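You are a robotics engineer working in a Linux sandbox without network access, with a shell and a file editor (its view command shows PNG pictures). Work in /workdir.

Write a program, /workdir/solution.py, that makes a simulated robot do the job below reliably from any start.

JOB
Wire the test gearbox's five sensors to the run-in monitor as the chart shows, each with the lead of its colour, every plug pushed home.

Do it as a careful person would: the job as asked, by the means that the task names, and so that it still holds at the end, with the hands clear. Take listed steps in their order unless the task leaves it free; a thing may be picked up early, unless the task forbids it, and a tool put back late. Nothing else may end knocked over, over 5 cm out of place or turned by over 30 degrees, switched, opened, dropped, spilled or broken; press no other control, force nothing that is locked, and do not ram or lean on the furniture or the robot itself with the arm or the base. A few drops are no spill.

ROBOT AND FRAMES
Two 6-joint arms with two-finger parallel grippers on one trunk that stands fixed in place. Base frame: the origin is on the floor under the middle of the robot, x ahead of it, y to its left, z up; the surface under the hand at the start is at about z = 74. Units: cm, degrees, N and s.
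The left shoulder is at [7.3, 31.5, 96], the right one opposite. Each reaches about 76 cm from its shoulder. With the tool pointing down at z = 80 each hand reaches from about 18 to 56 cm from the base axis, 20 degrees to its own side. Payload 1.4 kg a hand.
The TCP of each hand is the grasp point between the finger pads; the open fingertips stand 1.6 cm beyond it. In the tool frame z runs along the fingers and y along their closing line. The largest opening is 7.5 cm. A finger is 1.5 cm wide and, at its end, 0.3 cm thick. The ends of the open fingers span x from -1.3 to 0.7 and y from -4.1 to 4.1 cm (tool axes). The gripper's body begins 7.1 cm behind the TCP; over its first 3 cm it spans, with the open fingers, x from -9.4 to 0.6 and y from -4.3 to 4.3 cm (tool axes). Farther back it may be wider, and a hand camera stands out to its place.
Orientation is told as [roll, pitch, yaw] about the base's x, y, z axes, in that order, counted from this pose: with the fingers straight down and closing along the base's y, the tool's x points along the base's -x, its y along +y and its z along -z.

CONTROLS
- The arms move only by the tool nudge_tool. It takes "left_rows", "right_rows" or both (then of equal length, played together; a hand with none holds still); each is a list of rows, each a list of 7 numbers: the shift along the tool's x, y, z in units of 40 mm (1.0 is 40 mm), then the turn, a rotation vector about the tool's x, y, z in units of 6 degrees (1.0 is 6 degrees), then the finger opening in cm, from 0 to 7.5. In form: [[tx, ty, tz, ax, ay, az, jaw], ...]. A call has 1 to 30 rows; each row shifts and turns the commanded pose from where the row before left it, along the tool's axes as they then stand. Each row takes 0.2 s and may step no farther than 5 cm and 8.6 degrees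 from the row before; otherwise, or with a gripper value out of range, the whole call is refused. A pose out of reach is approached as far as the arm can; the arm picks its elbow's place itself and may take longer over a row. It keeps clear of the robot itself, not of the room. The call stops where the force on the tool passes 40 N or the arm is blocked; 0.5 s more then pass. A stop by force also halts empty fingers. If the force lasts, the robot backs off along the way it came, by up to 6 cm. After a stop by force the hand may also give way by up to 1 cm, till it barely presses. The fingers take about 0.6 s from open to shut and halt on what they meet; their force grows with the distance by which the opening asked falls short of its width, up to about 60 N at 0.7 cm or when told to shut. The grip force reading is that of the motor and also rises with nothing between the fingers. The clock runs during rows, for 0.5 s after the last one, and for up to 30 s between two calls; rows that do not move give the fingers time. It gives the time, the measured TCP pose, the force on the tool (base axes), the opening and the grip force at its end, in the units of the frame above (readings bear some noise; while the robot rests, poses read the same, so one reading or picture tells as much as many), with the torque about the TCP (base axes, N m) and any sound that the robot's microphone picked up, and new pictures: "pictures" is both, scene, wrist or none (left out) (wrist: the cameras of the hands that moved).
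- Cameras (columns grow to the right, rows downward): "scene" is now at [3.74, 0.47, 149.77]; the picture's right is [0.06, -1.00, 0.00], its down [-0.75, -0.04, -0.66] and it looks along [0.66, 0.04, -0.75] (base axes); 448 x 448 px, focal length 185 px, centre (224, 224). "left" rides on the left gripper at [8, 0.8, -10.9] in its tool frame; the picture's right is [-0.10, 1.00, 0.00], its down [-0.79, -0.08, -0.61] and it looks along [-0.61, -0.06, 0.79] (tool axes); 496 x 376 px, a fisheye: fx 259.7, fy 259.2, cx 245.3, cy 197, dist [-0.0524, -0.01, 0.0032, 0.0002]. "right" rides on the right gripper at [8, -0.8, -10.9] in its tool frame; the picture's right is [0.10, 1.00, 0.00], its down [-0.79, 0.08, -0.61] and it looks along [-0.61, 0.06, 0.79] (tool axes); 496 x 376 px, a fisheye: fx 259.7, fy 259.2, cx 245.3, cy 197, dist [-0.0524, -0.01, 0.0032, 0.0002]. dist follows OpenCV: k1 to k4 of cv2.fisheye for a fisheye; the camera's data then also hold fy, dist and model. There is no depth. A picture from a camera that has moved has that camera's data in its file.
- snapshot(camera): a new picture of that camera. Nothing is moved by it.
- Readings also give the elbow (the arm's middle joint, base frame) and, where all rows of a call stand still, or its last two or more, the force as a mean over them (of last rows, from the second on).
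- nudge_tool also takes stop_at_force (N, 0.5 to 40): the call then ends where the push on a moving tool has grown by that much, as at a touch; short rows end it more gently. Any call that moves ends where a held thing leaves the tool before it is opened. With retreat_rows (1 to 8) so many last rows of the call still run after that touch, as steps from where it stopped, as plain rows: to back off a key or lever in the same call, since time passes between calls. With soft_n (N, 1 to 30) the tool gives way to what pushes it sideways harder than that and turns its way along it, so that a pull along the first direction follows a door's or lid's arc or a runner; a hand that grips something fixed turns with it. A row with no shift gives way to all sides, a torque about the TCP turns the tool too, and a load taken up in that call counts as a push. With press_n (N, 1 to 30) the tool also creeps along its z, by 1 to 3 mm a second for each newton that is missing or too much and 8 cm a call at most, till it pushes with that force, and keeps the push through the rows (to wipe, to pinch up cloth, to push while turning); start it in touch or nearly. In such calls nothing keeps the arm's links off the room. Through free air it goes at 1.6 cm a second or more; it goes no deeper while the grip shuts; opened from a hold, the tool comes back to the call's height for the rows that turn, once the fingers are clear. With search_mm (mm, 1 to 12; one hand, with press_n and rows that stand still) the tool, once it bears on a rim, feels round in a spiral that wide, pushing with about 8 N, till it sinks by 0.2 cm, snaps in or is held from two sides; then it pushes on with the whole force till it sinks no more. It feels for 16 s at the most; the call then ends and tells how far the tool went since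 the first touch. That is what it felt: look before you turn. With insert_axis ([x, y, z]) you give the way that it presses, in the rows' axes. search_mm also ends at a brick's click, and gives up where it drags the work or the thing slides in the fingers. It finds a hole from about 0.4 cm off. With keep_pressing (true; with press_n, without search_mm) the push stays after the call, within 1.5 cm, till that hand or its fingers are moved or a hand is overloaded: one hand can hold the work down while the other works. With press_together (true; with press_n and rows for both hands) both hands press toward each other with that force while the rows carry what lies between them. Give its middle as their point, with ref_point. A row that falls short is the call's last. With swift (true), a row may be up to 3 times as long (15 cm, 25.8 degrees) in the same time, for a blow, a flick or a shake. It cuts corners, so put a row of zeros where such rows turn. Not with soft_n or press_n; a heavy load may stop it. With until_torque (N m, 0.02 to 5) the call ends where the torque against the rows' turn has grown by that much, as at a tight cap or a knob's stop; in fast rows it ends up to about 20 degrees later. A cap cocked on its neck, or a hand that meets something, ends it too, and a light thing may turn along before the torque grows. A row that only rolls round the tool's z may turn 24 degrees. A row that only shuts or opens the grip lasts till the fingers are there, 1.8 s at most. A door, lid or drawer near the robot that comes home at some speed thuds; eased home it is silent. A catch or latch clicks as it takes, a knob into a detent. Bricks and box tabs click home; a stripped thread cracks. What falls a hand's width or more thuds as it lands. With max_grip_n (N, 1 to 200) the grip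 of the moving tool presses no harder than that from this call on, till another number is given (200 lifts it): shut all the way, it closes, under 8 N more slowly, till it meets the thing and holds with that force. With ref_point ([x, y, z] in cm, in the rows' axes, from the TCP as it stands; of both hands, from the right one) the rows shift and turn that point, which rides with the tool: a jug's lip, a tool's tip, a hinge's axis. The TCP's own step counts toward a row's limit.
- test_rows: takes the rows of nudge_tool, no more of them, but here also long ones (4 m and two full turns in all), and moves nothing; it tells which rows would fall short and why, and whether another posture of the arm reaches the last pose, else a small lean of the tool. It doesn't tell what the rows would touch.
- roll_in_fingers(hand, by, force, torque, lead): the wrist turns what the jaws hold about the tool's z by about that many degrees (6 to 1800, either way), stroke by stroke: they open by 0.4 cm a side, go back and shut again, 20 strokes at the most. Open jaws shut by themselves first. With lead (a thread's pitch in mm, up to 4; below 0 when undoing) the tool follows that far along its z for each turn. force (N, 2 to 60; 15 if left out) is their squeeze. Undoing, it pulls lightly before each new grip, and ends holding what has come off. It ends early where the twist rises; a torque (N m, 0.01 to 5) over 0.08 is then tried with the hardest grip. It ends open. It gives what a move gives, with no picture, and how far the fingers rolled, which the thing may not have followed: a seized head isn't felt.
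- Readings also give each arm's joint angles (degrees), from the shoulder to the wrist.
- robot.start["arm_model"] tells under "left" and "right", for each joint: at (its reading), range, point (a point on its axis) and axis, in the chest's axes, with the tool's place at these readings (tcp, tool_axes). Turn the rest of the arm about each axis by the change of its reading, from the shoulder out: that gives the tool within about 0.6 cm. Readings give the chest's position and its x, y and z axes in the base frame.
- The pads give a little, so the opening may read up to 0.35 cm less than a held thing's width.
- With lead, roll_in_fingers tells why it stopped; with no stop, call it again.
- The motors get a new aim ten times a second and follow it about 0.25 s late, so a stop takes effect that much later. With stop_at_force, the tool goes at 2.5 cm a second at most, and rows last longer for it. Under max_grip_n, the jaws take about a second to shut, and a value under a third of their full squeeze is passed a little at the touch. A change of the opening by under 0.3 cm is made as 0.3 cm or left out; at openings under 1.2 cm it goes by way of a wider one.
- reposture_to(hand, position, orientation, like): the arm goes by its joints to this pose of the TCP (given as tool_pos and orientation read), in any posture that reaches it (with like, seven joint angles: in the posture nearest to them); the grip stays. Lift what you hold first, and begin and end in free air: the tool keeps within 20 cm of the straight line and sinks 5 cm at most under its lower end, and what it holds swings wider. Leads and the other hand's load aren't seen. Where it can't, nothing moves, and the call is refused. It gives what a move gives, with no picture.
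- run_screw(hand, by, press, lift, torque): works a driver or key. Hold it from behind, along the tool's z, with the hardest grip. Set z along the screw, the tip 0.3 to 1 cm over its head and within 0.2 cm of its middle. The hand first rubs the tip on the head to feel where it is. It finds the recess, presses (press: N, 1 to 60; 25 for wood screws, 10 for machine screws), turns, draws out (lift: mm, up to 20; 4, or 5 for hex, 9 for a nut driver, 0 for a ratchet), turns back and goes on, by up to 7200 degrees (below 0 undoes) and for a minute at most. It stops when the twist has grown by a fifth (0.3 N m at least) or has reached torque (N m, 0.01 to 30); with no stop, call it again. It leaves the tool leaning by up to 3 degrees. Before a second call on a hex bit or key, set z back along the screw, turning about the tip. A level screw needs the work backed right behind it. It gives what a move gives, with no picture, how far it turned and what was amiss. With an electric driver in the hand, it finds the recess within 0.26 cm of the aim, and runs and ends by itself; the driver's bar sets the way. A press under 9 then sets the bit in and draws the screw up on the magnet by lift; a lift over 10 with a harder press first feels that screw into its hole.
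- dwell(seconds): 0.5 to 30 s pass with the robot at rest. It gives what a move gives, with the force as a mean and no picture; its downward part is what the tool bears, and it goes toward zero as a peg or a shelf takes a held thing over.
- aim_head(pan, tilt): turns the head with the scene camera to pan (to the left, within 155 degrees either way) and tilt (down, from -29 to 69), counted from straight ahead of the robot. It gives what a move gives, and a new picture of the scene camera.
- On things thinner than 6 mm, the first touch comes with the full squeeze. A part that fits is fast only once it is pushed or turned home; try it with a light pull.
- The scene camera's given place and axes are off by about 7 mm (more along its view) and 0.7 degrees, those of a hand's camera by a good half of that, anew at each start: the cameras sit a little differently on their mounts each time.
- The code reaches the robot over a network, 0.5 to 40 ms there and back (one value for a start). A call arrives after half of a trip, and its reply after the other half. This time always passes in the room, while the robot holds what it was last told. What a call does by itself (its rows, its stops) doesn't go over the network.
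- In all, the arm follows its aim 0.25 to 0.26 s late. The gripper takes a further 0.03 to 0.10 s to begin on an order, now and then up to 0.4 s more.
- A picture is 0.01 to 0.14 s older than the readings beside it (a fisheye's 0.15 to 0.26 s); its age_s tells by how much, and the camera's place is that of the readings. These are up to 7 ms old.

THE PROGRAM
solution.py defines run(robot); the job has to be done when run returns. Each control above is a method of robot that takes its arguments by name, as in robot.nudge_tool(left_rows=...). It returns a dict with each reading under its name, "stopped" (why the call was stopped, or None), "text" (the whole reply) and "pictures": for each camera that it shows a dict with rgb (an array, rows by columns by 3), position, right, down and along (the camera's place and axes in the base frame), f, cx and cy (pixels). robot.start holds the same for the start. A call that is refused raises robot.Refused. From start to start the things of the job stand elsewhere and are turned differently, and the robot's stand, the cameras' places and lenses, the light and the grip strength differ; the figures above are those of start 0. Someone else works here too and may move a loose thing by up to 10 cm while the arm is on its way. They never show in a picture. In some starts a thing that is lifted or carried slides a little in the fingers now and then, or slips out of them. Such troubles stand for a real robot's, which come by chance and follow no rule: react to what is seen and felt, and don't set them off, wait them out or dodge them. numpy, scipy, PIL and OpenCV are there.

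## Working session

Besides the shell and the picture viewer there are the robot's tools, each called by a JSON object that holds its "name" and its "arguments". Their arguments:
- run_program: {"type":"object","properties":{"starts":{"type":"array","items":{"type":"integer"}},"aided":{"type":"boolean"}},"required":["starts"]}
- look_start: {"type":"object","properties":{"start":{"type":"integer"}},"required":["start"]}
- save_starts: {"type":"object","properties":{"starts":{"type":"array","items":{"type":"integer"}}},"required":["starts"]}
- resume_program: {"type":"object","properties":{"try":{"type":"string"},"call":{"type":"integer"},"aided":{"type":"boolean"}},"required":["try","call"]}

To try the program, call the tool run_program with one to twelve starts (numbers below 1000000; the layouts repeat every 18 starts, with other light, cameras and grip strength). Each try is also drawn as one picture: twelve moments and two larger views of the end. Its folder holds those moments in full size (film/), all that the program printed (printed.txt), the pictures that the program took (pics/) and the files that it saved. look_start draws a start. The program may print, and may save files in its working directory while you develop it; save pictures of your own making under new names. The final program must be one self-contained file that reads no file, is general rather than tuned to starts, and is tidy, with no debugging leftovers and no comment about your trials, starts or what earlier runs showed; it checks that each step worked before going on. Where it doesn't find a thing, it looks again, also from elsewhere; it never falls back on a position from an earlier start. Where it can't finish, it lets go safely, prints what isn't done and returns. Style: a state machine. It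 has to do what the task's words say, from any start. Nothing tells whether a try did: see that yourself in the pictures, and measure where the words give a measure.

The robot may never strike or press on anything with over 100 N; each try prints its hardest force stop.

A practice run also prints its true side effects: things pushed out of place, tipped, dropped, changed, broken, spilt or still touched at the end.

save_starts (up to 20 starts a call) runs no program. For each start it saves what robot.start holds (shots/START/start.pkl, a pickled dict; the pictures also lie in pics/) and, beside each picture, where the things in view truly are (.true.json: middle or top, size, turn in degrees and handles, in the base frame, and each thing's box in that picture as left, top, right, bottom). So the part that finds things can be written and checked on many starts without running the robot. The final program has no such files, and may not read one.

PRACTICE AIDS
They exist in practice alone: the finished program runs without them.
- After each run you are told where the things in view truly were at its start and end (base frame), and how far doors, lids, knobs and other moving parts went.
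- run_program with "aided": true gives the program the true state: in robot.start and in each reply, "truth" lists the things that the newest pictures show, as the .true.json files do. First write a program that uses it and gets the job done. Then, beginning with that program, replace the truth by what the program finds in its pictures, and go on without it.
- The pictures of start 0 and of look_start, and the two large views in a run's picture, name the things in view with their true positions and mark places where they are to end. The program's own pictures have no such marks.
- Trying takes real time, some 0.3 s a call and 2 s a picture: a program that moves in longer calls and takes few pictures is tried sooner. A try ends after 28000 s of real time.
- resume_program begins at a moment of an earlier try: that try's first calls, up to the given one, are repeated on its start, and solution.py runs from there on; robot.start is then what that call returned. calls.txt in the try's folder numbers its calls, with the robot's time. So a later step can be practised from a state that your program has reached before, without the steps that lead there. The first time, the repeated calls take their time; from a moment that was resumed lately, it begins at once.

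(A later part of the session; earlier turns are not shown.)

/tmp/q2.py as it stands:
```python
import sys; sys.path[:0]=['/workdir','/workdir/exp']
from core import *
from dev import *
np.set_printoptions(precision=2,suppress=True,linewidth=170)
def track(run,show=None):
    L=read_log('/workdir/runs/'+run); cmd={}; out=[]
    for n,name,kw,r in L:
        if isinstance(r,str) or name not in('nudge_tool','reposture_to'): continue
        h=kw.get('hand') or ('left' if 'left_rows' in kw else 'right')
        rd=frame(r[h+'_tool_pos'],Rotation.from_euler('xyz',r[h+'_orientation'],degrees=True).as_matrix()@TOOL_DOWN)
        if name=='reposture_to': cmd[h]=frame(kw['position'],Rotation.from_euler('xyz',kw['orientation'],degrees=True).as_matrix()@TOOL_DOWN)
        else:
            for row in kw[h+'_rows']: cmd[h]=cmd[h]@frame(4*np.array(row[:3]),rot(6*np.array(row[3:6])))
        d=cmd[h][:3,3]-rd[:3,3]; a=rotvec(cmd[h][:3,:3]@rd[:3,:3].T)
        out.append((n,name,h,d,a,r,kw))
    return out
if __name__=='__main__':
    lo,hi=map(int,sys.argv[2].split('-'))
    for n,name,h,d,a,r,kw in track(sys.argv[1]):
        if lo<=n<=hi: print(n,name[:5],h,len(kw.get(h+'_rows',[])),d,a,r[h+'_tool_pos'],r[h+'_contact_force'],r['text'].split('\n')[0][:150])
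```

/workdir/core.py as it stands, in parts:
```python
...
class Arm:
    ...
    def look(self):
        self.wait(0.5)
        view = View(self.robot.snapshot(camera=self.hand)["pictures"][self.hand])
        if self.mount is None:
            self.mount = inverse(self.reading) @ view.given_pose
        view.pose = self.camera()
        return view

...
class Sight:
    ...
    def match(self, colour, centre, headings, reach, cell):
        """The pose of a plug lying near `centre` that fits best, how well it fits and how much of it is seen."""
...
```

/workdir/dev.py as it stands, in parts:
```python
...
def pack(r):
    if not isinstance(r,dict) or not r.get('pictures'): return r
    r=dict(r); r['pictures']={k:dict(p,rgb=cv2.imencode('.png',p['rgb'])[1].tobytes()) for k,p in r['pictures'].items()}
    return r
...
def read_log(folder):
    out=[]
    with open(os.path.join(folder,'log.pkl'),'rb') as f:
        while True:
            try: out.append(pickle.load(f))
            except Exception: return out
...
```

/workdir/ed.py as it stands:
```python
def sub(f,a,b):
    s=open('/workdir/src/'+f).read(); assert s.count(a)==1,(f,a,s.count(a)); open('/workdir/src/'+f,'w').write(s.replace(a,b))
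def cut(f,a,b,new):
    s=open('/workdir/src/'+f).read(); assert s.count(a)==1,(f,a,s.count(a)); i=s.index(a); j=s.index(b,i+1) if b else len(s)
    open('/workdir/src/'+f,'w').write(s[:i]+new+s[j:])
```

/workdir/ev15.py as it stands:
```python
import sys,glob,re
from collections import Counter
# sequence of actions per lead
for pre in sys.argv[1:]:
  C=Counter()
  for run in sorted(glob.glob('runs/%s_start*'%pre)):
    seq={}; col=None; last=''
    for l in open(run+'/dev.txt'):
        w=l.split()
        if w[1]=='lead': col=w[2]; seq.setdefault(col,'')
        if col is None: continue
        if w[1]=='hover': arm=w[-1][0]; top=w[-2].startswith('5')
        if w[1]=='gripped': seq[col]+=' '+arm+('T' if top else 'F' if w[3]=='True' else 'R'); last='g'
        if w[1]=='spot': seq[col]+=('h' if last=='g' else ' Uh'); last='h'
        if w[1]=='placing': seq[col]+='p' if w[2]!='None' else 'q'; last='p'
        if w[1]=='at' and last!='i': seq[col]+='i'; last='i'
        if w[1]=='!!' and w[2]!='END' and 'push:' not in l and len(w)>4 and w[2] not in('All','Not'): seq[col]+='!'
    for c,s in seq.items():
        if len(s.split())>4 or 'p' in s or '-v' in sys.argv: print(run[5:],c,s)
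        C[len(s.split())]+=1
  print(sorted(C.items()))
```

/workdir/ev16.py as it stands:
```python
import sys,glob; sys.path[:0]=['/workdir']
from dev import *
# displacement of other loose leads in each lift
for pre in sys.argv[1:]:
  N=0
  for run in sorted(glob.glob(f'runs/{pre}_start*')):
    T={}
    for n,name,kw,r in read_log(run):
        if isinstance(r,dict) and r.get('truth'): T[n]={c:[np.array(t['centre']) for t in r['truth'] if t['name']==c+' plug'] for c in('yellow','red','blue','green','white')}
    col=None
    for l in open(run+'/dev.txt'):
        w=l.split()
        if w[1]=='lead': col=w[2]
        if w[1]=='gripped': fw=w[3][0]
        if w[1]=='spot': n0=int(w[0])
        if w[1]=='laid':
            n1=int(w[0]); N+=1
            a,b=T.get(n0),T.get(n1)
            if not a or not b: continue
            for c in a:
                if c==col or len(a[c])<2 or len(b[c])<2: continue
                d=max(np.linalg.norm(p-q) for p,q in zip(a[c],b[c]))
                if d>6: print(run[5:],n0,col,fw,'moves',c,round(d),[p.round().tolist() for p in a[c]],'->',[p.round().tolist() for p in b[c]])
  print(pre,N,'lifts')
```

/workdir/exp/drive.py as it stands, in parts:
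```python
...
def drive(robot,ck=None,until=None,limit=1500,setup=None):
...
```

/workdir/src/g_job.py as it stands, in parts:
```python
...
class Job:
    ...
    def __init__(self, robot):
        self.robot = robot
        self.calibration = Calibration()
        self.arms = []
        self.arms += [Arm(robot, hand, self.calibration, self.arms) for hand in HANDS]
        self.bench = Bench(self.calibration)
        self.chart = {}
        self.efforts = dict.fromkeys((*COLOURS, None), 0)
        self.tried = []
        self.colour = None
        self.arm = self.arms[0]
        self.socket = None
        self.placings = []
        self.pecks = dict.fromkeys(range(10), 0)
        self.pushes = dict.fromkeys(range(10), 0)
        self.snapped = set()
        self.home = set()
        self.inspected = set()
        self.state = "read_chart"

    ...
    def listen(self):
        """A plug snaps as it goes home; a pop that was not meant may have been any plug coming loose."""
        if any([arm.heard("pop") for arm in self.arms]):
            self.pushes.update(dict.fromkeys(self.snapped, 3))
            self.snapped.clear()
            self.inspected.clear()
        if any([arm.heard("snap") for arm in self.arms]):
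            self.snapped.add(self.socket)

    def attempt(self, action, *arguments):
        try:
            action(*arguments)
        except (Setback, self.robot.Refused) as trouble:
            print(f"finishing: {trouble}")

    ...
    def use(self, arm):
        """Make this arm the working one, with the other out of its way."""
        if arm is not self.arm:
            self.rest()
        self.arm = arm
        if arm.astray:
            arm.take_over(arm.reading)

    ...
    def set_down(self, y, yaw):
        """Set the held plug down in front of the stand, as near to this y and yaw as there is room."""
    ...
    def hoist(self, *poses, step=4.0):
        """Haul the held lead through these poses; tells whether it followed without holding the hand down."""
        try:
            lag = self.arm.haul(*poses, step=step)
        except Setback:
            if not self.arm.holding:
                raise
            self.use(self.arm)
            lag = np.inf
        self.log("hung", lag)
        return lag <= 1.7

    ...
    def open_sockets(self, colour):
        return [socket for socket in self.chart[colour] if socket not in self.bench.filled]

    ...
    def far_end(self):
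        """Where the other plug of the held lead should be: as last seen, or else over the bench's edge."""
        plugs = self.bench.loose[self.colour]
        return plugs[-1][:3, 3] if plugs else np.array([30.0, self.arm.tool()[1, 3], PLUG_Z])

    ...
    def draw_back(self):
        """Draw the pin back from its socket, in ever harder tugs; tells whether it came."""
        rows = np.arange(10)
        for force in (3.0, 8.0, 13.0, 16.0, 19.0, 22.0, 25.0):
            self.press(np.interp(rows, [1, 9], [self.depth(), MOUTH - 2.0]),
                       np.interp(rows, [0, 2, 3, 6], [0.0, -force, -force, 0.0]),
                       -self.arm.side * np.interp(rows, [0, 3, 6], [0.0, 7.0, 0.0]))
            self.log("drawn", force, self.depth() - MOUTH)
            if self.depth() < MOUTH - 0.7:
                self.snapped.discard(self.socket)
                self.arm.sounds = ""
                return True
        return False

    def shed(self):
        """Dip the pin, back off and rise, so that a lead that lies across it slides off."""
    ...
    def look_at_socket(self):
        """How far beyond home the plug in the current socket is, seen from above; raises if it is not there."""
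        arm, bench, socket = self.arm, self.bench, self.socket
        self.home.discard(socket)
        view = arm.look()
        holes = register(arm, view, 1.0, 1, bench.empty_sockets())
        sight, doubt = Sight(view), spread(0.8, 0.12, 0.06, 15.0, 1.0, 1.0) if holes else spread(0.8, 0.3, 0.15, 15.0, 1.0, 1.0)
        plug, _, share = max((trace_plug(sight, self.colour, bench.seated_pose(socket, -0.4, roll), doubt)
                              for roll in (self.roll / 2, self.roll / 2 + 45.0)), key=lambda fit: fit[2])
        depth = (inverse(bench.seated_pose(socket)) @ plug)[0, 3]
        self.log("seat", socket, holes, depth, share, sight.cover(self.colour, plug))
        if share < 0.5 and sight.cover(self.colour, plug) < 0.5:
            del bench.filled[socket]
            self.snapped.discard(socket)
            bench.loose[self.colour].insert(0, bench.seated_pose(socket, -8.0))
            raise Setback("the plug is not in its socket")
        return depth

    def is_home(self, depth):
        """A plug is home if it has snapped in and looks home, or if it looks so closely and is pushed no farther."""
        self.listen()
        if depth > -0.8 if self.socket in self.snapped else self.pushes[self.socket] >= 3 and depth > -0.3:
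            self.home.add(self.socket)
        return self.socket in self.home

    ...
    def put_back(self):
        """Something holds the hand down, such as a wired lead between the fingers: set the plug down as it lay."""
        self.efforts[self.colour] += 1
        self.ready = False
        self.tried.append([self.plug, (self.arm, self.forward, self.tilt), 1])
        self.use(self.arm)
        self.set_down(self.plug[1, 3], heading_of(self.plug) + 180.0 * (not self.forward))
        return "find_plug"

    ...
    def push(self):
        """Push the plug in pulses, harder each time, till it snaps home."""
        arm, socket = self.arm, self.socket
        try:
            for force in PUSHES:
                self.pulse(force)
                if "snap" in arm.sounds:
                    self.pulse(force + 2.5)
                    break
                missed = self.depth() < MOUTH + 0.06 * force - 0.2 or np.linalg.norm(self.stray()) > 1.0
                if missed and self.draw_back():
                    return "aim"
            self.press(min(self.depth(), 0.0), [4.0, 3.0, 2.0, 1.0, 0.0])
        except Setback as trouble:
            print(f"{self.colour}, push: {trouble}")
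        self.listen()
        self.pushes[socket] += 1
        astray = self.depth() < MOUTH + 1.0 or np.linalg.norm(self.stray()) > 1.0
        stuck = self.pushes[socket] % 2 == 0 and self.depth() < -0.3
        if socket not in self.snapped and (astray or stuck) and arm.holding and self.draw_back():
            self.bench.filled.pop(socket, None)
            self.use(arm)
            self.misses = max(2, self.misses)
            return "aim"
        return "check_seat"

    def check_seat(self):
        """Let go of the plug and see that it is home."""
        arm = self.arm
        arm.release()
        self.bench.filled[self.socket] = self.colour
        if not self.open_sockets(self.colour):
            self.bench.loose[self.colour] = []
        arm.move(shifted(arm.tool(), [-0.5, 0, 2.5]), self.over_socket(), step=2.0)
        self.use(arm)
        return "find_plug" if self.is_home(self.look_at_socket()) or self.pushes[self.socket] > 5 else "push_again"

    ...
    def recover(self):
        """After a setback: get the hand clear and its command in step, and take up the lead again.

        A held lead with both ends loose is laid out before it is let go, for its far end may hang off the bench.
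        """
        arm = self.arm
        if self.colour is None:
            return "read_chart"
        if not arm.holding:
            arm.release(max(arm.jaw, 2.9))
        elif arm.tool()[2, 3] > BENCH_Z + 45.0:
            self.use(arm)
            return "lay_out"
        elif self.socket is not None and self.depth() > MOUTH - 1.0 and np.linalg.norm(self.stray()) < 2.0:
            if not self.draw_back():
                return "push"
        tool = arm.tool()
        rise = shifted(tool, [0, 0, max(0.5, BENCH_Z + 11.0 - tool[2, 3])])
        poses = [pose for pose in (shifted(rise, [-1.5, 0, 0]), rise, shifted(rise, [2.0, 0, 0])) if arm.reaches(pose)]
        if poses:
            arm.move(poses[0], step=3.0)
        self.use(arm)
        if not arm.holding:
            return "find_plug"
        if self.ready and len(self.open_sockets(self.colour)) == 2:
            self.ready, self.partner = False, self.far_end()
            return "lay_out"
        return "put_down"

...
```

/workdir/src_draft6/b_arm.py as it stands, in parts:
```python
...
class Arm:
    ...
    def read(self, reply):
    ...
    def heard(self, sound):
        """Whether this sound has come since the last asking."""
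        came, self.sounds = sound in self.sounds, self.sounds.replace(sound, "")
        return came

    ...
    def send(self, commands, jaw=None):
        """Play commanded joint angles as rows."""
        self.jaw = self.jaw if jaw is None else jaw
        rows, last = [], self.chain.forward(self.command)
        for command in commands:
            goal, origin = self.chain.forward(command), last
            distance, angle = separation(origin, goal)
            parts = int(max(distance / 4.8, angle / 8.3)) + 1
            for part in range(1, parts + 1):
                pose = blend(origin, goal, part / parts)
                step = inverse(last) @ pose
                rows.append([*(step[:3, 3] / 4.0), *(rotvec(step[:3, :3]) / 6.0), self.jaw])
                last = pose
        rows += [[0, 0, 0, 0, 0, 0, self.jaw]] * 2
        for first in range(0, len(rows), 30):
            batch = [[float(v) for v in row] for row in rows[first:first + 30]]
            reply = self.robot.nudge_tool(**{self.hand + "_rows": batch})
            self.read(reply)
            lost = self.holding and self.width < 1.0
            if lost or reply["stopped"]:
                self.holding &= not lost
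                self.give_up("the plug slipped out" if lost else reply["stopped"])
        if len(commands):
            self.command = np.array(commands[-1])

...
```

```bash
cd /workdir; python /tmp/q2.py 048_start111 122-190 | cut -c1-120; python - <<'E'
import sys; sys.path[:0]=['/workdir','/workdir/exp']
from dev import *
L={e[0]:e for e in read_log('/workdir/runs/048_start111')}
for n in (103,104,136,170): print(n,L[n][3]['text'][:900],'\n')
E
```

```text
122 nudge left 19 [-0.16  0.14 -0.72] [-0.83  2.49 -0.33] [39.0, 22.8, 79.42] [0.1, 0.0, 0.7] time: 243.4
123 nudge left 8 [ 0.09  0.08 -0.88] [-0.55  3.61 -0.4 ] [41.09, 22.96, 79.81] [-2.9, -0.8, 1.6] time: 245.5
124 nudge left 9 [ 0.03  0.05 -0.98] [-0.82  3.64 -0.7 ] [41.14, 23.05, 79.0] [-1.6, -0.1, 0.5] time: 247.8
127 nudge left 7 [ 0.18  0.19 -1.03] [-0.53  3.5  -0.51] [42.72, 22.71, 81.05] [-1.3, 0.3, 0.6] time: 250.9
128 nudge left 7 [ 0.57 -0.01 -0.74] [-1.19  2.2  -0.4 ] [43.44, 22.99, 79.81] [-1.8, 0.5, 0.7] time: 252.8
129 nudge left 12 [ 0.89  0.01 -0.63] [-1.31  2.11 -0.59] [44.25, 22.95, 79.75] [-9.2, -0.2, 7.3] time: 255.7
130 nudge left 23 [ 3.21 -0.59  3.1 ] [-1.31 -5.62  0.45] [44.27, 22.81, 79.98] [2.4, 0.9, -9.5] time: 260.9
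131 nudge left 22 [ 3.22 -0.61  3.1 ] [-1.87 -5.6   0.54] [44.32, 22.82, 79.98] [-0.2, -0.2, -7.8] time: 265.8
132 nudge left 23 [ 3.02 -0.6   3.08] [-1.65 -5.42  0.36] [44.58, 22.81, 80.01] [4.3, -1.3, -10.9] time: 270.9
133 nudge left 26 [ 3.04 -0.59  3.1 ] [-1.65 -5.33  0.65] [44.8, 22.8, 80.01] [3.1, 0.5, -10.1] time: 276.7
134 nudge left 27 [ 2.96 -0.59  3.11] [-1.37 -5.36  0.55] [45.09, 22.79, 80.02] [2.6, 0.3, -9.9] time: 282.6
135 nudge left 27 [ 2.84 -0.59  3.1 ] [-1.08 -5.09  0.45] [45.5, 22.78, 80.06] [7.2, 0.5, -12.9] time: 288.6
136 nudge left 28 [ 1.69 -0.29  2.07] [-0.17 -2.44  0.49] [45.87, 22.78, 80.11] [11.4, 0.3, -16.6] time: 294.7
137 nudge left 7 [ 0.23 -0.25 -0.39] [-2.07  2.83  0.74] [45.88, 22.9, 80.03] [0.9, 0.0, -4.3] time: 296.6
138 nudge left 2 [ 0.42 -0.27 -0.28] [-2.1   2.13  0.56] [45.69, 22.92, 79.92] [-0.5, 0.3, -2.2] time: 298.1
139 nudge left 10 [ 0.77 -0.32  0.18] [-2.22  2.05  0.34] [43.32, 22.06, 88.63] [1.1, -0.5, -1.2] time: 300.7
142 nudge left 3 [ 0.63  0.2  -0.94] [-1.56  3.5   0.88] [43.4, 22.55, 88.49] [-2.0, 0.1, -1.1] time: 303.0
145 nudge left 11 [-0.36  0.22 -1.53] [-0.87  3.18 -0.48] [45.39, 22.78, 80.54] [0.3, -0.7, 1.9] time: 306.9
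146 nudge left 3 [ 0.14 -0.02 -1.16] [-0.99  2.86  1.3 ] [45.46, 23.24, 80.63] [-2.1, 0.4, 0.9] time: 308.1
147 nudge left 3 [ 0.03 -0.5  -1.19] [-2.15  3.26 -0.21] [45.45, 22.84, 80.5] [-2.0, 0.8, 0.5] time: 309.2
148 nudge left 3 [ 0.02 -0.47 -1.2 ] [-1.89  3.43 -0.09] [45.42, 22.54, 80.45] [-1.8, 1.6, 1.1] time: 310.3
149 nudge left 2 [ 0.03 -0.37 -1.18] [-1.68  3.33  0.12] [45.41, 22.44, 80.43] [-3.0, 1.3, 0.6] time: 311.4
150 nudge left 2 [ 0.03 -0.42 -1.18] [-1.82  3.33 -0.02] [45.41, 22.49, 80.43] [-2.3, 1.1, 2.1] time: 312.5
151 nudge left 2 [ 0.02 -0.53 -1.17] [-2.11  3.23 -0.3 ] [45.42, 22.6, 80.42] [-3.9, 2.7, 2.6] time: 314.2
152 nudge left 2 [ 0.02 -0.53 -1.17] [-2.11  3.23 -0.3 ] [45.42, 22.6, 80.42] [-4.9, 1.8, 2.7] time: 315.1
153 nudge left 23 [ 3.02 -0.58  3.12] [-1.11 -5.12  0.52] [45.65, 22.75, 80.57] [7.5, 0.1, -16.6] time: 320.2
154 nudge left 23 [ 2.35 -0.45  1.41] [-0.71 -2.92  0.39] [45.84, 22.76, 80.57] [0.1, 0.6, -8.5] time: 325.4
155 nudge left 26 [ 2.31 -0.45  1.4 ] [-0.84 -2.82  0.54] [45.88, 22.76, 80.59] [0.7, 1.6, -8.9] time: 331.1
156 nudge left 7 [ 0.17 -0.25 -0.48] [-2.27  2.74  0.57] [45.84, 22.89, 80.51] [0.8, 0.1, -4.4] time: 333.1
157 nudge left 2 [ 0.33 -0.27 -0.35] [-2.29  2.23  0.38] [45.68, 22.91, 80.38] [-1.5, 0.0, -0.4] time: 334.2
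158 nudge left 10 [ 0.61 -0.41  0.32] [-2.51  2.2  -0.09] [43.5, 22.14, 88.54] [0.1, 1.1, -2.5] time: 336.7
161 nudge left 14 [ 0.41  0.15 -1.99] [-2.14  3.61 -0.67] [47.12, 47.38, 93.06] [-2.1, -1.8, -1.0] time: 342.8
164 nudge left 12 [-0.17  0.09 -2.38] [-1.55  2.56 -0.69] [48.21, 47.31, 83.86] [-0.4, -0.4, 2.0] time: 348.2
167 nudge left 8 [-0.71  0.16 -2.38] [-0.48  3.23  0.33] [48.34, 47.96, 77.56] [0.1, 0.0, 1.7] time: 351.8
170 nudge left 8 [-0.22 -0.2  -2.3 ] [-1.35  3.2   0.77] [48.94, 47.77, 77.17] [-1.5, -0.1, 1.1] time: 355.0
171 nudge left 2 [-0.2  -0.19 -2.18] [-1.28  3.18  0.74] [48.92, 47.76, 77.05] [-1.6, -0.9, 2.1] time: 355.9
172 nudge left 6 [ 0.49  0.52 -0.15] [-0.52  1.08 -0.75] [47.35, 47.79, 86.52] [0.6, -1.4, -1.5] time: 357.7
173 nudge left 11 [ 0.51  0.1  -1.75] [-1.23  3.88  0.65] [44.21, 46.96, 92.96] [-4.8, -1.3, -1.2] time: 360.4
176 nudge left 12 [-0.33 -0.09 -2.78] [-1.77  3.01 -0.66] [51.36, 51.39, 84.13] [0.6, 0.0, 2.2] time: 366.1
179 nudge left 8 [-0.67 -0.53 -2.93] [-1.81  3.54  0.56] [51.82, 51.69, 78.11] [-0.1, 1.1, 1.8] time: 369.5
180 nudge left 2 [-0.68 -0.52 -2.92] [-1.81  3.54  0.56] [51.83, 51.68, 78.1] [-0.1, 1.2, 1.5] time: 370.4
181 nudge left 6 [ 0.33  0.37 -0.45] [-0.63  1.76 -0.6 ] [50.36, 51.97, 87.02] [0.5, 0.8, -1.8] time: 372.1
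182 nudge left 13 [ 0.44  0.24 -1.93] [-0.94  3.99 -0.86] [47.25, 46.93, 93.06] [-5.2, -2.1, -1.5] time: 375.3
185 nudge left 6 [-0.15 -0.16 -2.44] [-0.93  4.02 -1.14] [48.36, 47.41, 84.42] [1.2, 1.3, 1.5] time: 379.3
188 nudge left 8 [-0.81 -0.17 -2.78] [-2.11  3.71 -0.48] [48.45, 47.61, 78.28] [0.7, 0.1, 0.6] time: 382.7
189 nudge left 2 [-0.82 -0.18 -2.76] [-2.11  3.71 -0.48] [48.46, 47.62, 78.26] [-0.4, 0.0, 1.1] time: 383.6
190 nudge left 6 [0.55 0.44 0.03] [-1.    1.19 -0.56] [46.84, 47.52, 87.08] [0.7, -0.1, -1.6] time: 385.3
103 time: 215.1
left_tool_pos: [46.25, -17.95, 80.22]
left_orientation: [-24.6, -43.9, 18.5]
left_contact_force: [-7.4, 5.5, 0.6]
left_mean force: [-7.83, 6.03, 0.94]
left_ft_torque: [-0.09, -0.12, 0.08]
left_gripper_width: 1.4
left_grasp_force: 57.2
left_joint angles: [54.6, 61.4, 0.0, 63.1, 13.9, 118.8, 51.9]
left_elbow: [20.61, 9.48, 108.6]
right_tool_pos: [27.7, -43.33, 95.82]
right_orientation: [2.8, -17.9, -37.9]
right_contact_force: [-0.8, 1.0, 0.2]
right_mean force: [-0.43, 0.81, -0.22]
right_ft_torque: [0.02, 0.03, -0.04]
right_gripper_width: 1.5
right_grasp_force: 0.0
right_joint angles: [-33.3, -10.8, 0.0, 118.9, 53.8, 88.6, 4.4]
right_elbow: [3.5, -28.42, 121.93]
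left joints allow a turn about the tool's z of: [170.0, -60.0]
chest position: [-0.02, -0.0, 95.99]
chest axes: [[1.0, 0.0, 0.0001], [0.0, 1.0, 0.0], [-0.0001, 0.0, 1.0]]
head pan, tilt: [14.0, 54.0] 

104 time: 217.0
left_tool_pos: [46.11, -18.06, 80.17]
left_orientation: [-24.7, -43.5, 18.4]
left_contact_force: [-4.8, 3.0, 1.9]
left_mean force: [-5.35, 2.62, 2.28]
left_ft_torque: [0.3, -0.46, 0.29]
left_gripper_width: 1.4
left_grasp_force: 57.4
left_joint angles: [54.6, 61.4, 0.0, 63.2, 14.0, 118.4, 52.1]
left_elbow: [20.6, 9.51, 108.71]
right_tool_pos: [27.71, -43.33, 95.82]
right_orientation: [2.8, -17.9, -37.9]
right_contact_force: [-1.2, 0.0, -0.3]
right_mean force: [-0.7, 0.67, 0.09]
right_ft_torque: [0.01, 0.06, -0.03]
right_gripper_width: 1.5
right_grasp_force: 0.1
right_joint angles: [-33.3, -10.8, 0.0, 118.9, 53.8, 88.6, 4.4]
right_elbow: [3.5, -28.42, 121.93]
left joints allow a turn about the tool's z of: [170.0, -60.0]
chest position: [-0.02, -0.0, 95.99]
chest axes: [[1.0, 0.0, 0.0001], [0.0, 1.0, 0.0], [-0.0001, 0.0, 1.0]]
head pan, tilt: [14.0, 54.0] 

136 time: 294.7
left_tool_pos: [45.87, 22.78, 80.11]
left_orientation: [3.7, -48.3, -2.4]
left_contact_force: [11.4, 0.3, -16.6]
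left_mean force: [9.6, -0.41, -14.79]
left_ft_torque: [-0.07, 0.32, -0.04]
left_gripper_width: 1.36
left_grasp_force: 57.0
left_joint angles: [14.6, 22.1, 0.0, 137.8, -27.0, 102.8, 8.3]
left_elbow: [17.6, 27.01, 120.49]
right_tool_pos: [27.81, -43.39, 95.85]
right_orientation: [3.0, -18.0, -37.8]
right_contact_force: [-0.2, 0.0, -0.8]
right_mean force: [-0.14, 0.42, -0.06]
right_ft_torque: [0.0, 0.0, -0.04]
right_gripper_width: 1.5
right_grasp_force: 0.0
right_joint angles: [-33.3, -10.6, 0.0, 118.8, 53.7, 88.4, 4.3]
right_elbow: [3.58, -28.42, 121.9]
left joints allow a turn about the tool's z of: [130.0, -110.0]
chest position: [0.04, 0.01, 95.99]
chest axes: [[1.0, 0.0, -0.0006], [0.0, 1.0, -0.0001], [0.0006, 0.0001, 1.0]]
head pan, tilt: [14.0, 54.0] 

170 time: 355.0
left_tool_pos: [48.94, 47.77, 77.17]
left_orientation: [4.0, -44.8, -22.6]
left_contact_force: [-1.5, -0.1, 1.1]
left_mean force: [-1.06, -0.12, 1.42]
left_ft_torque: [-0.01, 0.02, -0.09]
left_gripper_width: 2.88
left_grasp_force: 0.1
left_joint angles: [-30.0, 38.8, 0.0, 111.9, -5.0, 58.9, -41.2]
left_elbow: [22.09, 39.31, 116.6]
right_tool_pos: [27.85, -43.4, 95.84]
right_orientation: [3.0, -18.0, -37.7]
right_contact_force: [-0.7, 0.0, 0.5]
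right_mean force: [-0.26, -0.03, -0.02]
right_ft_torque: [0.02, -0.01, -0.03]
right_gripper_width: 1.5
right_grasp_force: 0.1
right_joint angles: [-33.3, -10.6, 0.0, 118.7, 53.6, 88.3, 4.2]
right_elbow: [3.6, -28.41, 122.02]
left joints allow a turn about the tool's z of: [70.0, -160.0]
chest position: [-0.01, -0.0, 95.99]
chest axes: [[1.0, 0.0, 0.0], [0.0, 1.0, 0.0], [0.0, 0.0, 1.0]]
head pan, tilt: [14.0, 54.0] 
```

```bash
cd /workdir; python - <<'E'
import sys; sys.path[:0]=['/workdir','/workdir/exp']
from dev import *
import re,glob,collections
L={e[0]:e for e in read_log('/workdir/runs/048_start111')}
print(L[106][3]['text'][:1500]); print({k:v for k,v in L[106][3].items() if k not in('text','truth','pictures')}.keys())
known=re.compile(r'^(time|left_|right_|chest|head pan|(left|right) joints allow)')
c=collections.Counter()
for run in sorted(glob.glob('/workdir/runs/048_*')):
    for n,name,kw,r in read_log(run):
        if isinstance(r,dict) and name!='snapshot':
            for l in r['text'].split('\n'):
                if not known.match(l): 
                    k=re.sub(r'-?[\d.]+','N',l)[:160]; c[k]+=1
                    if 'heard' not in l and c[k]<4: print(run[-9:],n,l[:260])
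print(c.most_common(20))
E
```

```text
time: 220.7
left_tool_pos: [43.13, -18.73, 88.09]
left_orientation: [-26.3, -45.5, 18.5]
left_contact_force: [-0.3, 1.2, -1.0]
left_mean force: [0.21, 0.63, -1.95]
left_ft_torque: [-0.01, -0.04, -0.02]
left_gripper_width: 3.0
left_grasp_force: 0.1
left_joint angles: [57.9, 50.8, 0.0, 65.7, 20.8, 121.2, 52.8]
left_elbow: [17.9, 11.0, 112.7]
right_tool_pos: [27.72, -43.33, 95.82]
right_orientation: [2.9, -17.9, -37.9]
right_contact_force: [0.7, 0.6, 0.0]
right_mean force: [-0.6, 0.75, 0.11]
right_ft_torque: [0.01, 0.05, -0.04]
right_gripper_width: 1.5
right_grasp_force: 0.1
right_joint angles: [-33.3, -10.8, 0.0, 118.9, 53.8, 88.6, 4.4]
right_elbow: [3.5, -28.42, 121.93]
left joints allow a turn about the tool's z of: [170.0, -60.0]
chest position: [-0.01, -0.0, 95.99]
chest axes: [[1.0, 0.0, 0.0], [0.0, 1.0, 0.0], [0.0, 0.0, 1.0]]
head pan, tilt: [14.0, 54.0]
dict_keys(['stopped', 'time', 'left_tool_pos', 'left_orientation', 'left_contact_force', 'left_mean force', 'left_ft_torque', 'left_gripper_width', 'left_grasp_force', 'left_joint angles', 'left_elbow', 'right_tool_pos', 'right_orientation', 'right_contact_force', 'right_mean force', 'right_ft_torque', 'right_gripper_width', 'right_grasp_force', 'right_joint angles', 'right_elbow', "left joints allow a turn about the tool's z of", 'chest position', 'chest axes', 'head pan, tilt'])
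_start111 105 left hand out of reach, approached as far as the arm can: row 1 (row 1: the arm can't take that pose from this posture; short by 0.0 cm and 3.0 degrees)
8_start54 218 stops so far: 1, the hardest at 40 N
8_start54 218 stopped in row 17 (left hand): the force on the tool passed its limit at 40 N (the readings are from after the stop); the commanded pose is now the measured one
8_start54 219 stops so far: 1, the hardest at 40 N
8_start54 220 stops so far: 1, the hardest at 40 N
8_start55 302 stopped in row 25 (left hand): the force on the tool passed its limit at 40 N (the readings are from after the stop); the commanded pose is now the measured one
8_start55 385 stopped in row 18 (left hand): the force on the tool passed its limit at 45 N (the readings are from after the stop); the commanded pose is now the measured one
8_start57 276 stops so far: 1
8_start57 276 stopped in row 14 (right hand): the arm was blocked; the commanded pose is now the measured one
8_start57 277 stops so far: 1
8_start57 278 stops so far: 1
8_start67 315 stopped in row 14 (left hand): the arm was blocked (hand on something outside); the commanded pose is now the measured one
[('stops so far: N, the hardest at N N', 1401), ('stops so far: N', 468), ('heard: snap', 118), ('stopped in row N (left hand): the force on the tool passed its limit at N N (the readings are from after the stop); the commanded pose is now the measured one', 8), ("left hand out of reach, approached as far as the arm can: row N (row N: the arm can't take that pose from this posture; short by N cm and N degrees)", 1), ('stopped in row N (right hand): the arm was blocked; the commanded pose is now the measured one', 1), ('heard: thud', 1), ('heard: pop', 1), ('stopped in row N (left hand): the arm was blocked (hand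 on something outside); the commanded pose is now the measured one', 1)]
```

```bash
cd /workdir; python - <<'E'
import sys; sys.path[:0]=['/workdir','/workdir/exp']
from dev import *
import re,glob,collections
for run in sorted(glob.glob('/workdir/runs/048_*')):
    for n,name,kw,r in read_log(run):
        if isinstance(r,dict) and (r.get('heard') or '') not in('','snap'):
            print(run[-9:],n,r['heard'],name)
            for l in open(run+'/dev.txt'):
                w=l.split()
                if w[0].isdigit() and n-4<=int(w[0])<=n+5: print('    ',l.strip()[:150])
home=[];out=[]
for f in glob.glob('/workdir/runs/04[3-8]_*/dev.txt'):
    for l in open(f):
        m=re.match(r'\d+ seat (\d) \[.*?\] (\S+) (\S+) (\S+)  T (.*)',l)
        if m:
            xs=[float(x) for x in re.findall(r'\[([\d.]+), [-\d.]+, 79.0\]',m[5])]
            if xs and min(xs)>=47.9: home.append(float(m[2]))
            elif len(xs)==1 or (xs and max(xs)<47.9): out.append((float(m[2]),min(xs)))
home=np.array(home); print(len(home),np.percentile(home,[0,1,5,25,50,75,100])); print(sorted(out))
E
grep -n -B3 -A25 "push: stopped" runs/046_start53/dev.txt | cut -c1-150 | head -60
```

```text
8_start61 96 thud nudge_tool
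     92 hung 0.57  T [43.6, 13.6, 145.4]/-24/162 [45.2, 20.7, 81.9]/-187/14
     94 over spot
     95 laid  T [40.5, 10.7, 116.6]/-30/113 [41.7, -6.6, 75.0]/-244/90
     97 rehearsed -2.59 [ 0.27 -1.3 ]
     100 held [0,1,2,3,4] 1.38 0.83 [-0.22  0.01 -0.07] -3.03 -2.56 [ 0.09 -0.9 ]  T [42.5, 27.9, 78.1]/-1/92 [25.3, 34.8, 26.4]/-179/15
     101 rehearsed -1.31 [-0.01  0.05]
8_start61 166 pop nudge_tool
     166 drawn 3.00 -1.69
     166 spot <37.9,1.0,74.75,-82> 0 3.78
     168 hung 0.26  T [32.6, 27.4, 145.8]/-6/159 [33.6, 28.9, 82.0]/-172/8
     170 over spot
     171 laid  T [40.7, 19.9, 116.6]/-16/110 [42.3, 0.2, 74.9]/-238/90
790 [-0.75 -0.39 -0.29 -0.13 -0.05  0.01  1.56]
[(-1.14, 46.9), (-1.09, 46.9), (-0.78, 47.3), (-0.67, 47.3), (-0.55, 47.6), (-0.51, 47.6), (-0.49, 47.5), (-0.48, 47.6), (-0.48, 47.6), (-0.47, 47.5), (-0.47, 47.6), (-0.46, 47.6), (-0.45, 47.6), (-0.32, 47.7), (-0.26, 47.7), (-0.17, 47.8)]
151-308 pushed 12.00 -1.20 [-0.5   0.28] [-1.3  1.2 -2.4] 
152-309 pushed 15.00 -0.17 [-0.35  0.24] [-6.1  5.1 -1.3] 
153-310 pushed 17.00 0.34 [-0.14  0.23] [-11.7   8.4   0.6] 
154:311 !! white, push: stopped in row 10 (left hand): the force on the tool passed its limit at 40 N (the readings are from after the stop); the comm
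155-316 seat 9 [6,8] -0.13 0.83 0.93  T [48.0, 6.0, 79.0]/-180/90 [47.8, -23.8, 79.0]/0/89
156-321 seat 9 [8,6] -0.14 1.00 0.97  T [48.0, 6.0, 79.0]/-180/90 [47.8, -23.8, 79.0]/0/89
157-327 pushed 12.00 0.16 [-0.02  0.14] [-7.1 -1.3  1. ] 
158-328 pushed 15.00 0.17 [-0.05  0.15] [-6.  -1.1  0. ] 
159-329 pushed 17.00 0.18 [-0.05  0.15] [-8.1 -2.   1.4] 
160-330 pushed 19.00 0.18 [-0.05  0.15] [-8.3  0.1  2.5] 
161-331 pushed 21.00 0.17 [-0.05  0.12] [-5.7 -1.1  1.4] 
162-332 pushed 23.00 0.16 [-0.05  0.16] [-6.  -1.5  1.1] 
163-337 seat 9 [8,6] -0.02 0.91 0.95  T [48.0, 6.0, 79.0]/-180/90 [48.0, -23.8, 79.0]/0/91
164-337 lead blue {red:1.20 blue:1.19}
165-340 survey -7.80 -44.99 {blue:[<40.0,-48.4,74.75,-169>,<40.8,-53.1,74.75,-168>]}
166-343 hover <40.2,-53.3,74.75,-166> 0.83 42.00 True 45.00 right
167-343 above <40.2,-53.1,74.93,-164> 4.00 0.68 0.99
168-346 low <40.2,-53.3,74.83,-164> 3.22 0.69  T [38.5, -47.8, 74.7]/-168/90 [39.5, -52.5, 74.8]/-168/90
169-349 gripping [-0.26  0.11 -0.15] [-2.2  0.8  1.1]
170-350 gripped 1.40 True True
171-350 spot <35.5,-35.4,74.75,-90> 2 1.19
172-352 hung 0.45  T [42.0, -45.0, 82.2]/-213/7 [40.1, -50.2, 146.1]/-31/176
173-354 over spot
174-355 laid  T [33.0, -34.3, 74.7]/-158/90 [38.8, -10.7, 116.8]/28/134
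175-357 rehearsed -1.53 [-0.32 -0.88]
176-360 held [1] 1.38 0.41 [ 0.15 -0.01 -0.15] -3.25 -1.17 [-0.21 -0.78]  T [31.5, -30.4, 74.7]/-61/90 [45.0, 17.1, 78.3]/0/111
177-361 rehearsed -1.35 [-0.51 -1.06]
178-364 held [2,1] 1.38 0.54 [ 0.26 -0.03 -0.29] -3.34 -0.88 [-0.54 -1.33]  T [31.5, -30.4, 74.7]/-67/90 [45.0, 16.8, 77.8]/0/111
179-365 rehearsed -0.21 [-0.08  0.62]
```

```bash
cd /workdir; cat > /tmp/p.py <<'E'
from ed import *
sub('b_arm.py','''            self.read(reply)
            lost =''','''            self.read(reply)
            self.astray |= "out of reach" in reply["text"]
            lost =''')
sub('g_job.py','''        arm = self.arm

        def gap(angles):''','''        arm = self.arm
        self.use(arm)

        def gap(angles):''')
sub('g_job.py','''        """Make this arm the working one, with the other out of its way."""''','''        """Make this arm the working one, with the other out of its way and its commanded pose known."""''')
sub('g_job.py','''        self.snapped = set()
''','''        self.snapped = {}
''')
cut('g_job.py','''        """A plug snaps as it goes home;''','''    def attempt(''','''        """A plug snaps as it goes home, and may then seem up to 0.8 cm short; less after a pop, which may have been its."""
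        if any([arm.heard("pop") for arm in self.arms]):
            self.snapped = dict.fromkeys(self.snapped, 0.3)
            self.inspected.clear()
        if any([arm.heard("snap") for arm in self.arms]):
            self.snapped[self.socket] = 0.8

''')
sub('g_job.py','''                self.snapped.discard(self.socket)
''','''                self.snapped.pop(self.socket, None)
''')
sub('g_job.py','''            self.snapped.discard(socket)
''','''            self.snapped.pop(socket, None)
''')
cut('g_job.py','''        """A plug is home if it has snapped in and looks home,''','''            self.home.add(''','''        """A plug is home if it has snapped in and looks home."""
        self.listen()
        if self.socket in self.snapped and depth > -self.snapped[self.socket]:
''')
cut('g_job.py','''        stuck = self.pushes[socket] % 2''','''    def check_seat(''','''        stuck = socket in self.bench.filled
        if socket not in self.snapped and (astray or stuck) and arm.holding and self.draw_back():
            self.bench.filled.pop(socket, None)
            self.use(arm)
            self.misses = max(2, self.misses)
            return "aim" if astray else "untangle"
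        return "check_seat"

    def untangle(self):
        """A plug that stops short twice has a lead under its shoulder: shake that off, and lay its own lead anew."""
        self.shed()
        self.partner, self.placings, self.misses = self.far_end(), [], 0
        return "lay_out" if len(self.open_sockets(self.colour)) == 2 else "put_down"

''')
sub('g_job.py','''            return "read_chart"
        if not arm.holding:
''','''            return "read_chart"
        arm.astray = True
        if not arm.holding:
''')
sub('g_job.py','''        self.use(self.arm)
        self.set_down(self.plug[1, 3]''','''        self.set_down(self.plug[1, 3]''')
E
PYTHONPATH=. python /tmp/p.py; ./build.sh; grep -n "astray\|snapped" src/*.py | cut -c1-170; grep -n "def load" -A22 dev.py
```

```text
src/b_arm.py:158:        self.astray = True
src/b_arm.py:260:        self.command, self.astray = self.chain.solve(pose, self.motor, exact=False), False
src/b_arm.py:265:            arm.command, arm.load, arm.astray = arm.motor.copy(), np.zeros(6), True
src/b_arm.py:286:            self.astray |= "out of reach" in reply["text"]
src/g_job.py:36:        self.snapped = {}
src/g_job.py:53:            self.snapped = dict.fromkeys(self.snapped, 0.3)
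src/g_job.py:56:            self.snapped[self.socket] = 0.8
src/g_job.py:74:        if arm.astray:
src/g_job.py:291:                self.snapped.pop(self.socket, None)
src/g_job.py:339:            self.snapped.pop(socket, None)
src/g_job.py:345:        """A plug is home if it has snapped in and looks home."""
src/g_job.py:347:        if self.socket in self.snapped and depth > -self.snapped[self.socket]:
src/g_job.py:672:        astray = self.depth() < MOUTH + 1.0 or np.linalg.norm(self.stray()) > 1.0
src/g_job.py:674:        if socket not in self.snapped and (astray or stuck) and arm.holding and self.draw_back():
src/g_job.py:678:            return "aim" if astray else "untangle"
src/g_job.py:722:        arm.astray = True
56:def load(path,tap):
57-    class U(pickle.Unpickler):
58-        def persistent_load(self,p): return tap
59-    return U(open(path,'rb')).load()
60-def plugs(tap,colour):
61-    out=[]
62-    for t in tap.truth or []:
63-        if t['name']==colour+' plug': out.append(t)
64-    return out
65-def show(tag,a,goal=None):
66-    t=a.tool(); s=f'{a.robot.n} {tag} pos {t[:3,3]} w {a.width} F {a.force}'
67-    from core import rotvec
68-    if goal is not None: s+=f' err {t[:3,3]-goal[:3,3]} {rotvec(t[:3,:3]@goal[:3,:3].T)}'
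69-    print(s)
70-def tr(tap,colour): print('   ',[(t['centre'],t['yaw']-90,t.get('tilt')) for t in plugs(tap,colour)])
71-def notes(a): return [l for l in a.reply['text'].split('\n') if not l.startswith(('left','right','time','chest','head','stops so'))]
```

```bash
cd /workdir; ls runs/048_start59/ck | sed -n 10,24p | tr '\n' ' '; ls runs/048_start111/ck | sed -n 10,24p | tr '\n' ' '; cat > solution.py <<'E'
import sys; sys.path[:0]=['/workdir','/workdir/exp']
from drive import drive
def setup(j): j.snapped=dict.fromkeys(j.snapped,0.8)
def run(robot): drive(robot,ck='048_start59/ck/0130_push.pkl',setup=setup,until=lambda j: j.state=='choose_lead',limit=330)
E
```

```text
0098_aim.pkl 0103_enter.pkl 0106_push.pkl 0116_check_seat.pkl 0120_push_again.pkl 0130_push.pkl 0138_check_seat.pkl 0142_push_again.pkl 0150_push.pkl 0158_check_seat.pkl 0162_push_again.pkl 0170_push.pkl 0179_aim.pkl 0186_enter.pkl 0189_push.pkl 0090_aim.pkl 0095_enter.pkl 0098_push.pkl 0104_check_seat.pkl 0108_find_plug.pkl 0111_take_plug.pkl 0121_aim.pkl 0126_enter.pkl 0129_push.pkl 0137_check_seat.pkl 0141_push_again.pkl 0152_push.pkl 0156_check_seat.pkl 0160_choose_lead.pkl 0160_find_plug.pkl 
```

{"name": "resume_program", "arguments": {"try": "048_start59", "call": 130, "aided": true}}

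```text
start 59: the program ran to its end; ended at 472 s after 61 calls; force stops 0; side effects: none; picture: runs/049_start59/film.png
truly, at the start (base frame, cm): yellow lead middle [49.9, -25.3, 81.1]; yellow plug middle [36.6, -24.0, 74.7], turned -84.0 degrees; yellow plug middle [37.2, -28.7, 74.7], turned -84.0 degrees; red lead middle [58.9, 47.5, 74.3]; red plug middle [40.9, 48.4, 74.7], turned -86.0 degrees; red plug middle [41.3, 43.6, 74.7], turned -86.0 degrees; blue lead middle [61.3, -41.9, 74.3]; blue plug middle [43.3, -43.3, 74.7], turned -78.0 degrees; blue plug middle [44.4, -48.0, 74.7], turned -78.0 degrees; green lead middle [48.7, 33.3, 74.3]; green plug middle [38.1, 29.1, 74.7], turned -120.0 degrees; green plug middle [35.7, 24.9, 74.7], turned -120.0 degrees; white lead middle [57.9, 56.2, 74.3]; white plug middle [40.0, 58.8, 74.7], turned -91.0 degrees; white plug middle [40.0, 54.0, 74.7], turned -91.0 degrees
truly, at the end (base frame, cm): yellow lead middle [49.9, -25.3, 81.1]; yellow plug middle [36.6, -24.0, 74.7], turned -84.0 degrees; yellow plug middle [37.2, -28.7, 74.7], turned -83.0 degrees; red lead middle [58.9, 47.5, 74.3]; red plug middle [40.9, 48.4, 74.7], turned -86.0 degrees; red plug middle [41.3, 43.6, 74.7], turned -85.0 degrees; blue lead middle [61.3, -41.9, 74.3]; green lead middle [36.1, -0.1, 76.2]; green plug middle [48.0, 11.6, 79.0], turned -90.0 degrees; green plug middle [48.0, -3.0, 79.0], turned 90.0 degrees; white lead middle [57.9, 56.2, 74.3]; white plug middle [40.0, 58.8, 74.7], turned -91.0 degrees; white plug middle [40.0, 54.0, 74.7], turned -91.0 degrees
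191 END choose_lead 2 {'yellow': 0, 'red': 0, 'blue': 0, 'green': 1, 'white': 0, None: 0} 191 calls 312 s 3 cpu
```

```bash
cd /workdir; cut -c1-170 runs/049_start59/dev.txt; python ev15.py 048; python ev16.py 048 | tail -30
```

```text
131 pushed 12.00 -0.37 [0.03 0.06] [-7.  -3.2  0.8] 
132 pushed 15.00 -0.33 [-0.    0.06] [-9.  -4.   0.9] 
133 pushed 17.00 -0.32 [0.01 0.06] [-6.9 -3.5  1.2] 
134 pushed 19.00 -0.33 [-0.    0.07] [-9.4 -4.5  1.8] 
135 pushed 21.00 -0.30 [-0.02  0.04] [-10.5  -3.8   2.7] 
136 pushed 23.00 -0.29 [-0.05  0.06] [-9.4 -4.9  2.1] 
137 pushed 25.00 -0.29 [-0.05  0.06] [-11.2  -4.5   1.7] 
139 drawn 3.00 -1.78
141 spot <35.6,-41.6,74.75,-90> 3 0.78
143 hung 0.12  T [41.7, 2.5, 145.3]/-138/159 [41.4, 4.3, 83.0]/32/26
145 over spot
146 laid  T [40.6, -17.9, 116.0]/-160/109 [36.2, -38.0, 74.7]/-153/90
148 rehearsed -2.13 [-0.3  -1.03]
151 held [7,6,5,4,3,2,1,0] 1.38 0.87 [-0.32  0.01 -0.07] 1.66 -2.11 [-0.61 -1.19]  T [42.8, 11.0, 77.6]/-179/89 [33.1, -36.3, 74.7]/-117/84
152 rehearsed -0.98 [0.02 0.16]
153 at mouth -0.21 [0.05 0.47] [-4.2 -3.5  0.5]
154 entered 0.77 [-0.13  0.1 ] [-4.2 -3.6  0.2]
155 pushed 12.00 -1.52 [0.13 0.05] [-4.  -4.  -0.1] 
156 pushed 15.00 -0.64 [0.25 0.12] [-2.5 -4.5 -1.2] snap
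157 pushed 17.50 -0.31 [0.04 0.11] [-5.6 -5.2  0. ] snap
162 seat 3 [5,6,4,2,1,0] -0.14 0.88 1.00  T [48.0, 11.6, 79.0]/-180/91 [33.0, -36.2, 74.7]/-117/84
165 survey -11.00 -37.98 {green:[<33.4,-35.6,74.75,-118>]}
168 hover <32.9,-35.7,74.75,-119> 0.80 18.00 True 45.00 right
168 above <32.9,-35.7,74.81,-117> 6.80 -0.93 0.98
171 low <33.1,-35.7,74.76,-117> 5.80 0.91  T [48.0, 11.6, 79.0]/-180/91 [33.0, -36.2, 74.7]/-117/84
173 gripping [-0.01  0.15 -0.02] [-2.  -0.2  0.9]
174 gripped 1.41 True True
176 rehearsed -2.26 [-0.18 -0.99]
179 held [2,1,4,5,6,7,8,9] 1.40 0.81 [-0.24  0.02  0.  ] -1.02 -2.10 [-0.36 -0.92]  T [48.0, 11.6, 79.0]/-180/90 [42.9, -3.3, 78.1]/1/91
180 rehearsed -0.84 [0.06 0.41]
181 at mouth 0.00 [-0.09  0.15] [-2.2 -2.7  0. ]
182 entered 0.58 [0.23 0.03] [-3.2 -4.7  2.1]
183 pushed 12.00 -1.60 [0.36 0.  ] [-1.9 -2.2 -3.3] 
184 pushed 15.00 -0.52 [0.15 0.09] [-1.1 -2.7 -2.5] 
185 pushed 17.00 -0.28 [0.14 0.02] [-5.1 -2.3  0.2] snap
186 pushed 19.50 -0.13 [-0.13  0.08] [-6.8 -4.   1.7] snap
191 seat 5 [6,7,8,4,9,2] 0.02 0.90 0.99  T [48.0, 11.6, 79.0]/-180/90 [48.0, -3.0, 79.0]/0/90
191 !! END choose_lead 2 {'yellow': 0, 'red': 0, 'blue': 0, 'green': 1, 'white': 0, None: 0} 191 calls 312 s 3 cpu
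048_start56 white  lFhi! Uh lRh lFhi lFi
048_start57 white  lRh! rRh rFhi rRp rFi
048_start59 green  lRh lFhi lRp rFi
048_start61 red  lRh lFhi lFi!p lFi
[(1, 1), (2, 3), (3, 47), (4, 7), (5, 2)]
048_start111 478 red F moves green 16 [[46.0, 37.0, 75.0], [47.0, 32.0, 75.0]] -> [[30.0, 37.0, 75.0], [32.0, 35.0, 75.0]]
048_start111 610 green F moves white 42 [[49.0, 52.0, 75.0], [46.0, 48.0, 75.0]] -> [[49.0, 55.0, 75.0], [28.0, 36.0, 39.0]]
048_start55 153 yellow F moves blue 6 [[47.0, -48.0, 75.0], [48.0, -51.0, 75.0]] -> [[48.0, -43.0, 75.0], [53.0, -54.0, 75.0]]
048_start55 235 white F moves red 7 [[43.0, 50.0, 75.0], [42.0, 45.0, 75.0]] -> [[41.0, 57.0, 75.0], [42.0, 45.0, 75.0]]
048_start57 150 white F moves green 7 [[46.0, 37.0, 75.0], [47.0, 32.0, 75.0]] -> [[45.0, 30.0, 75.0], [50.0, 28.0, 75.0]]
048_start57 309 red F moves green 15 [[45.0, 30.0, 75.0], [50.0, 28.0, 75.0]] -> [[33.0, 33.0, 75.0], [36.0, 32.0, 75.0]]
048_start67 264 red T moves green 6 [[44.0, 40.0, 75.0], [44.0, 35.0, 75.0]] -> [[44.0, 40.0, 75.0], [43.0, 29.0, 75.0]]
048 119 lifts
```

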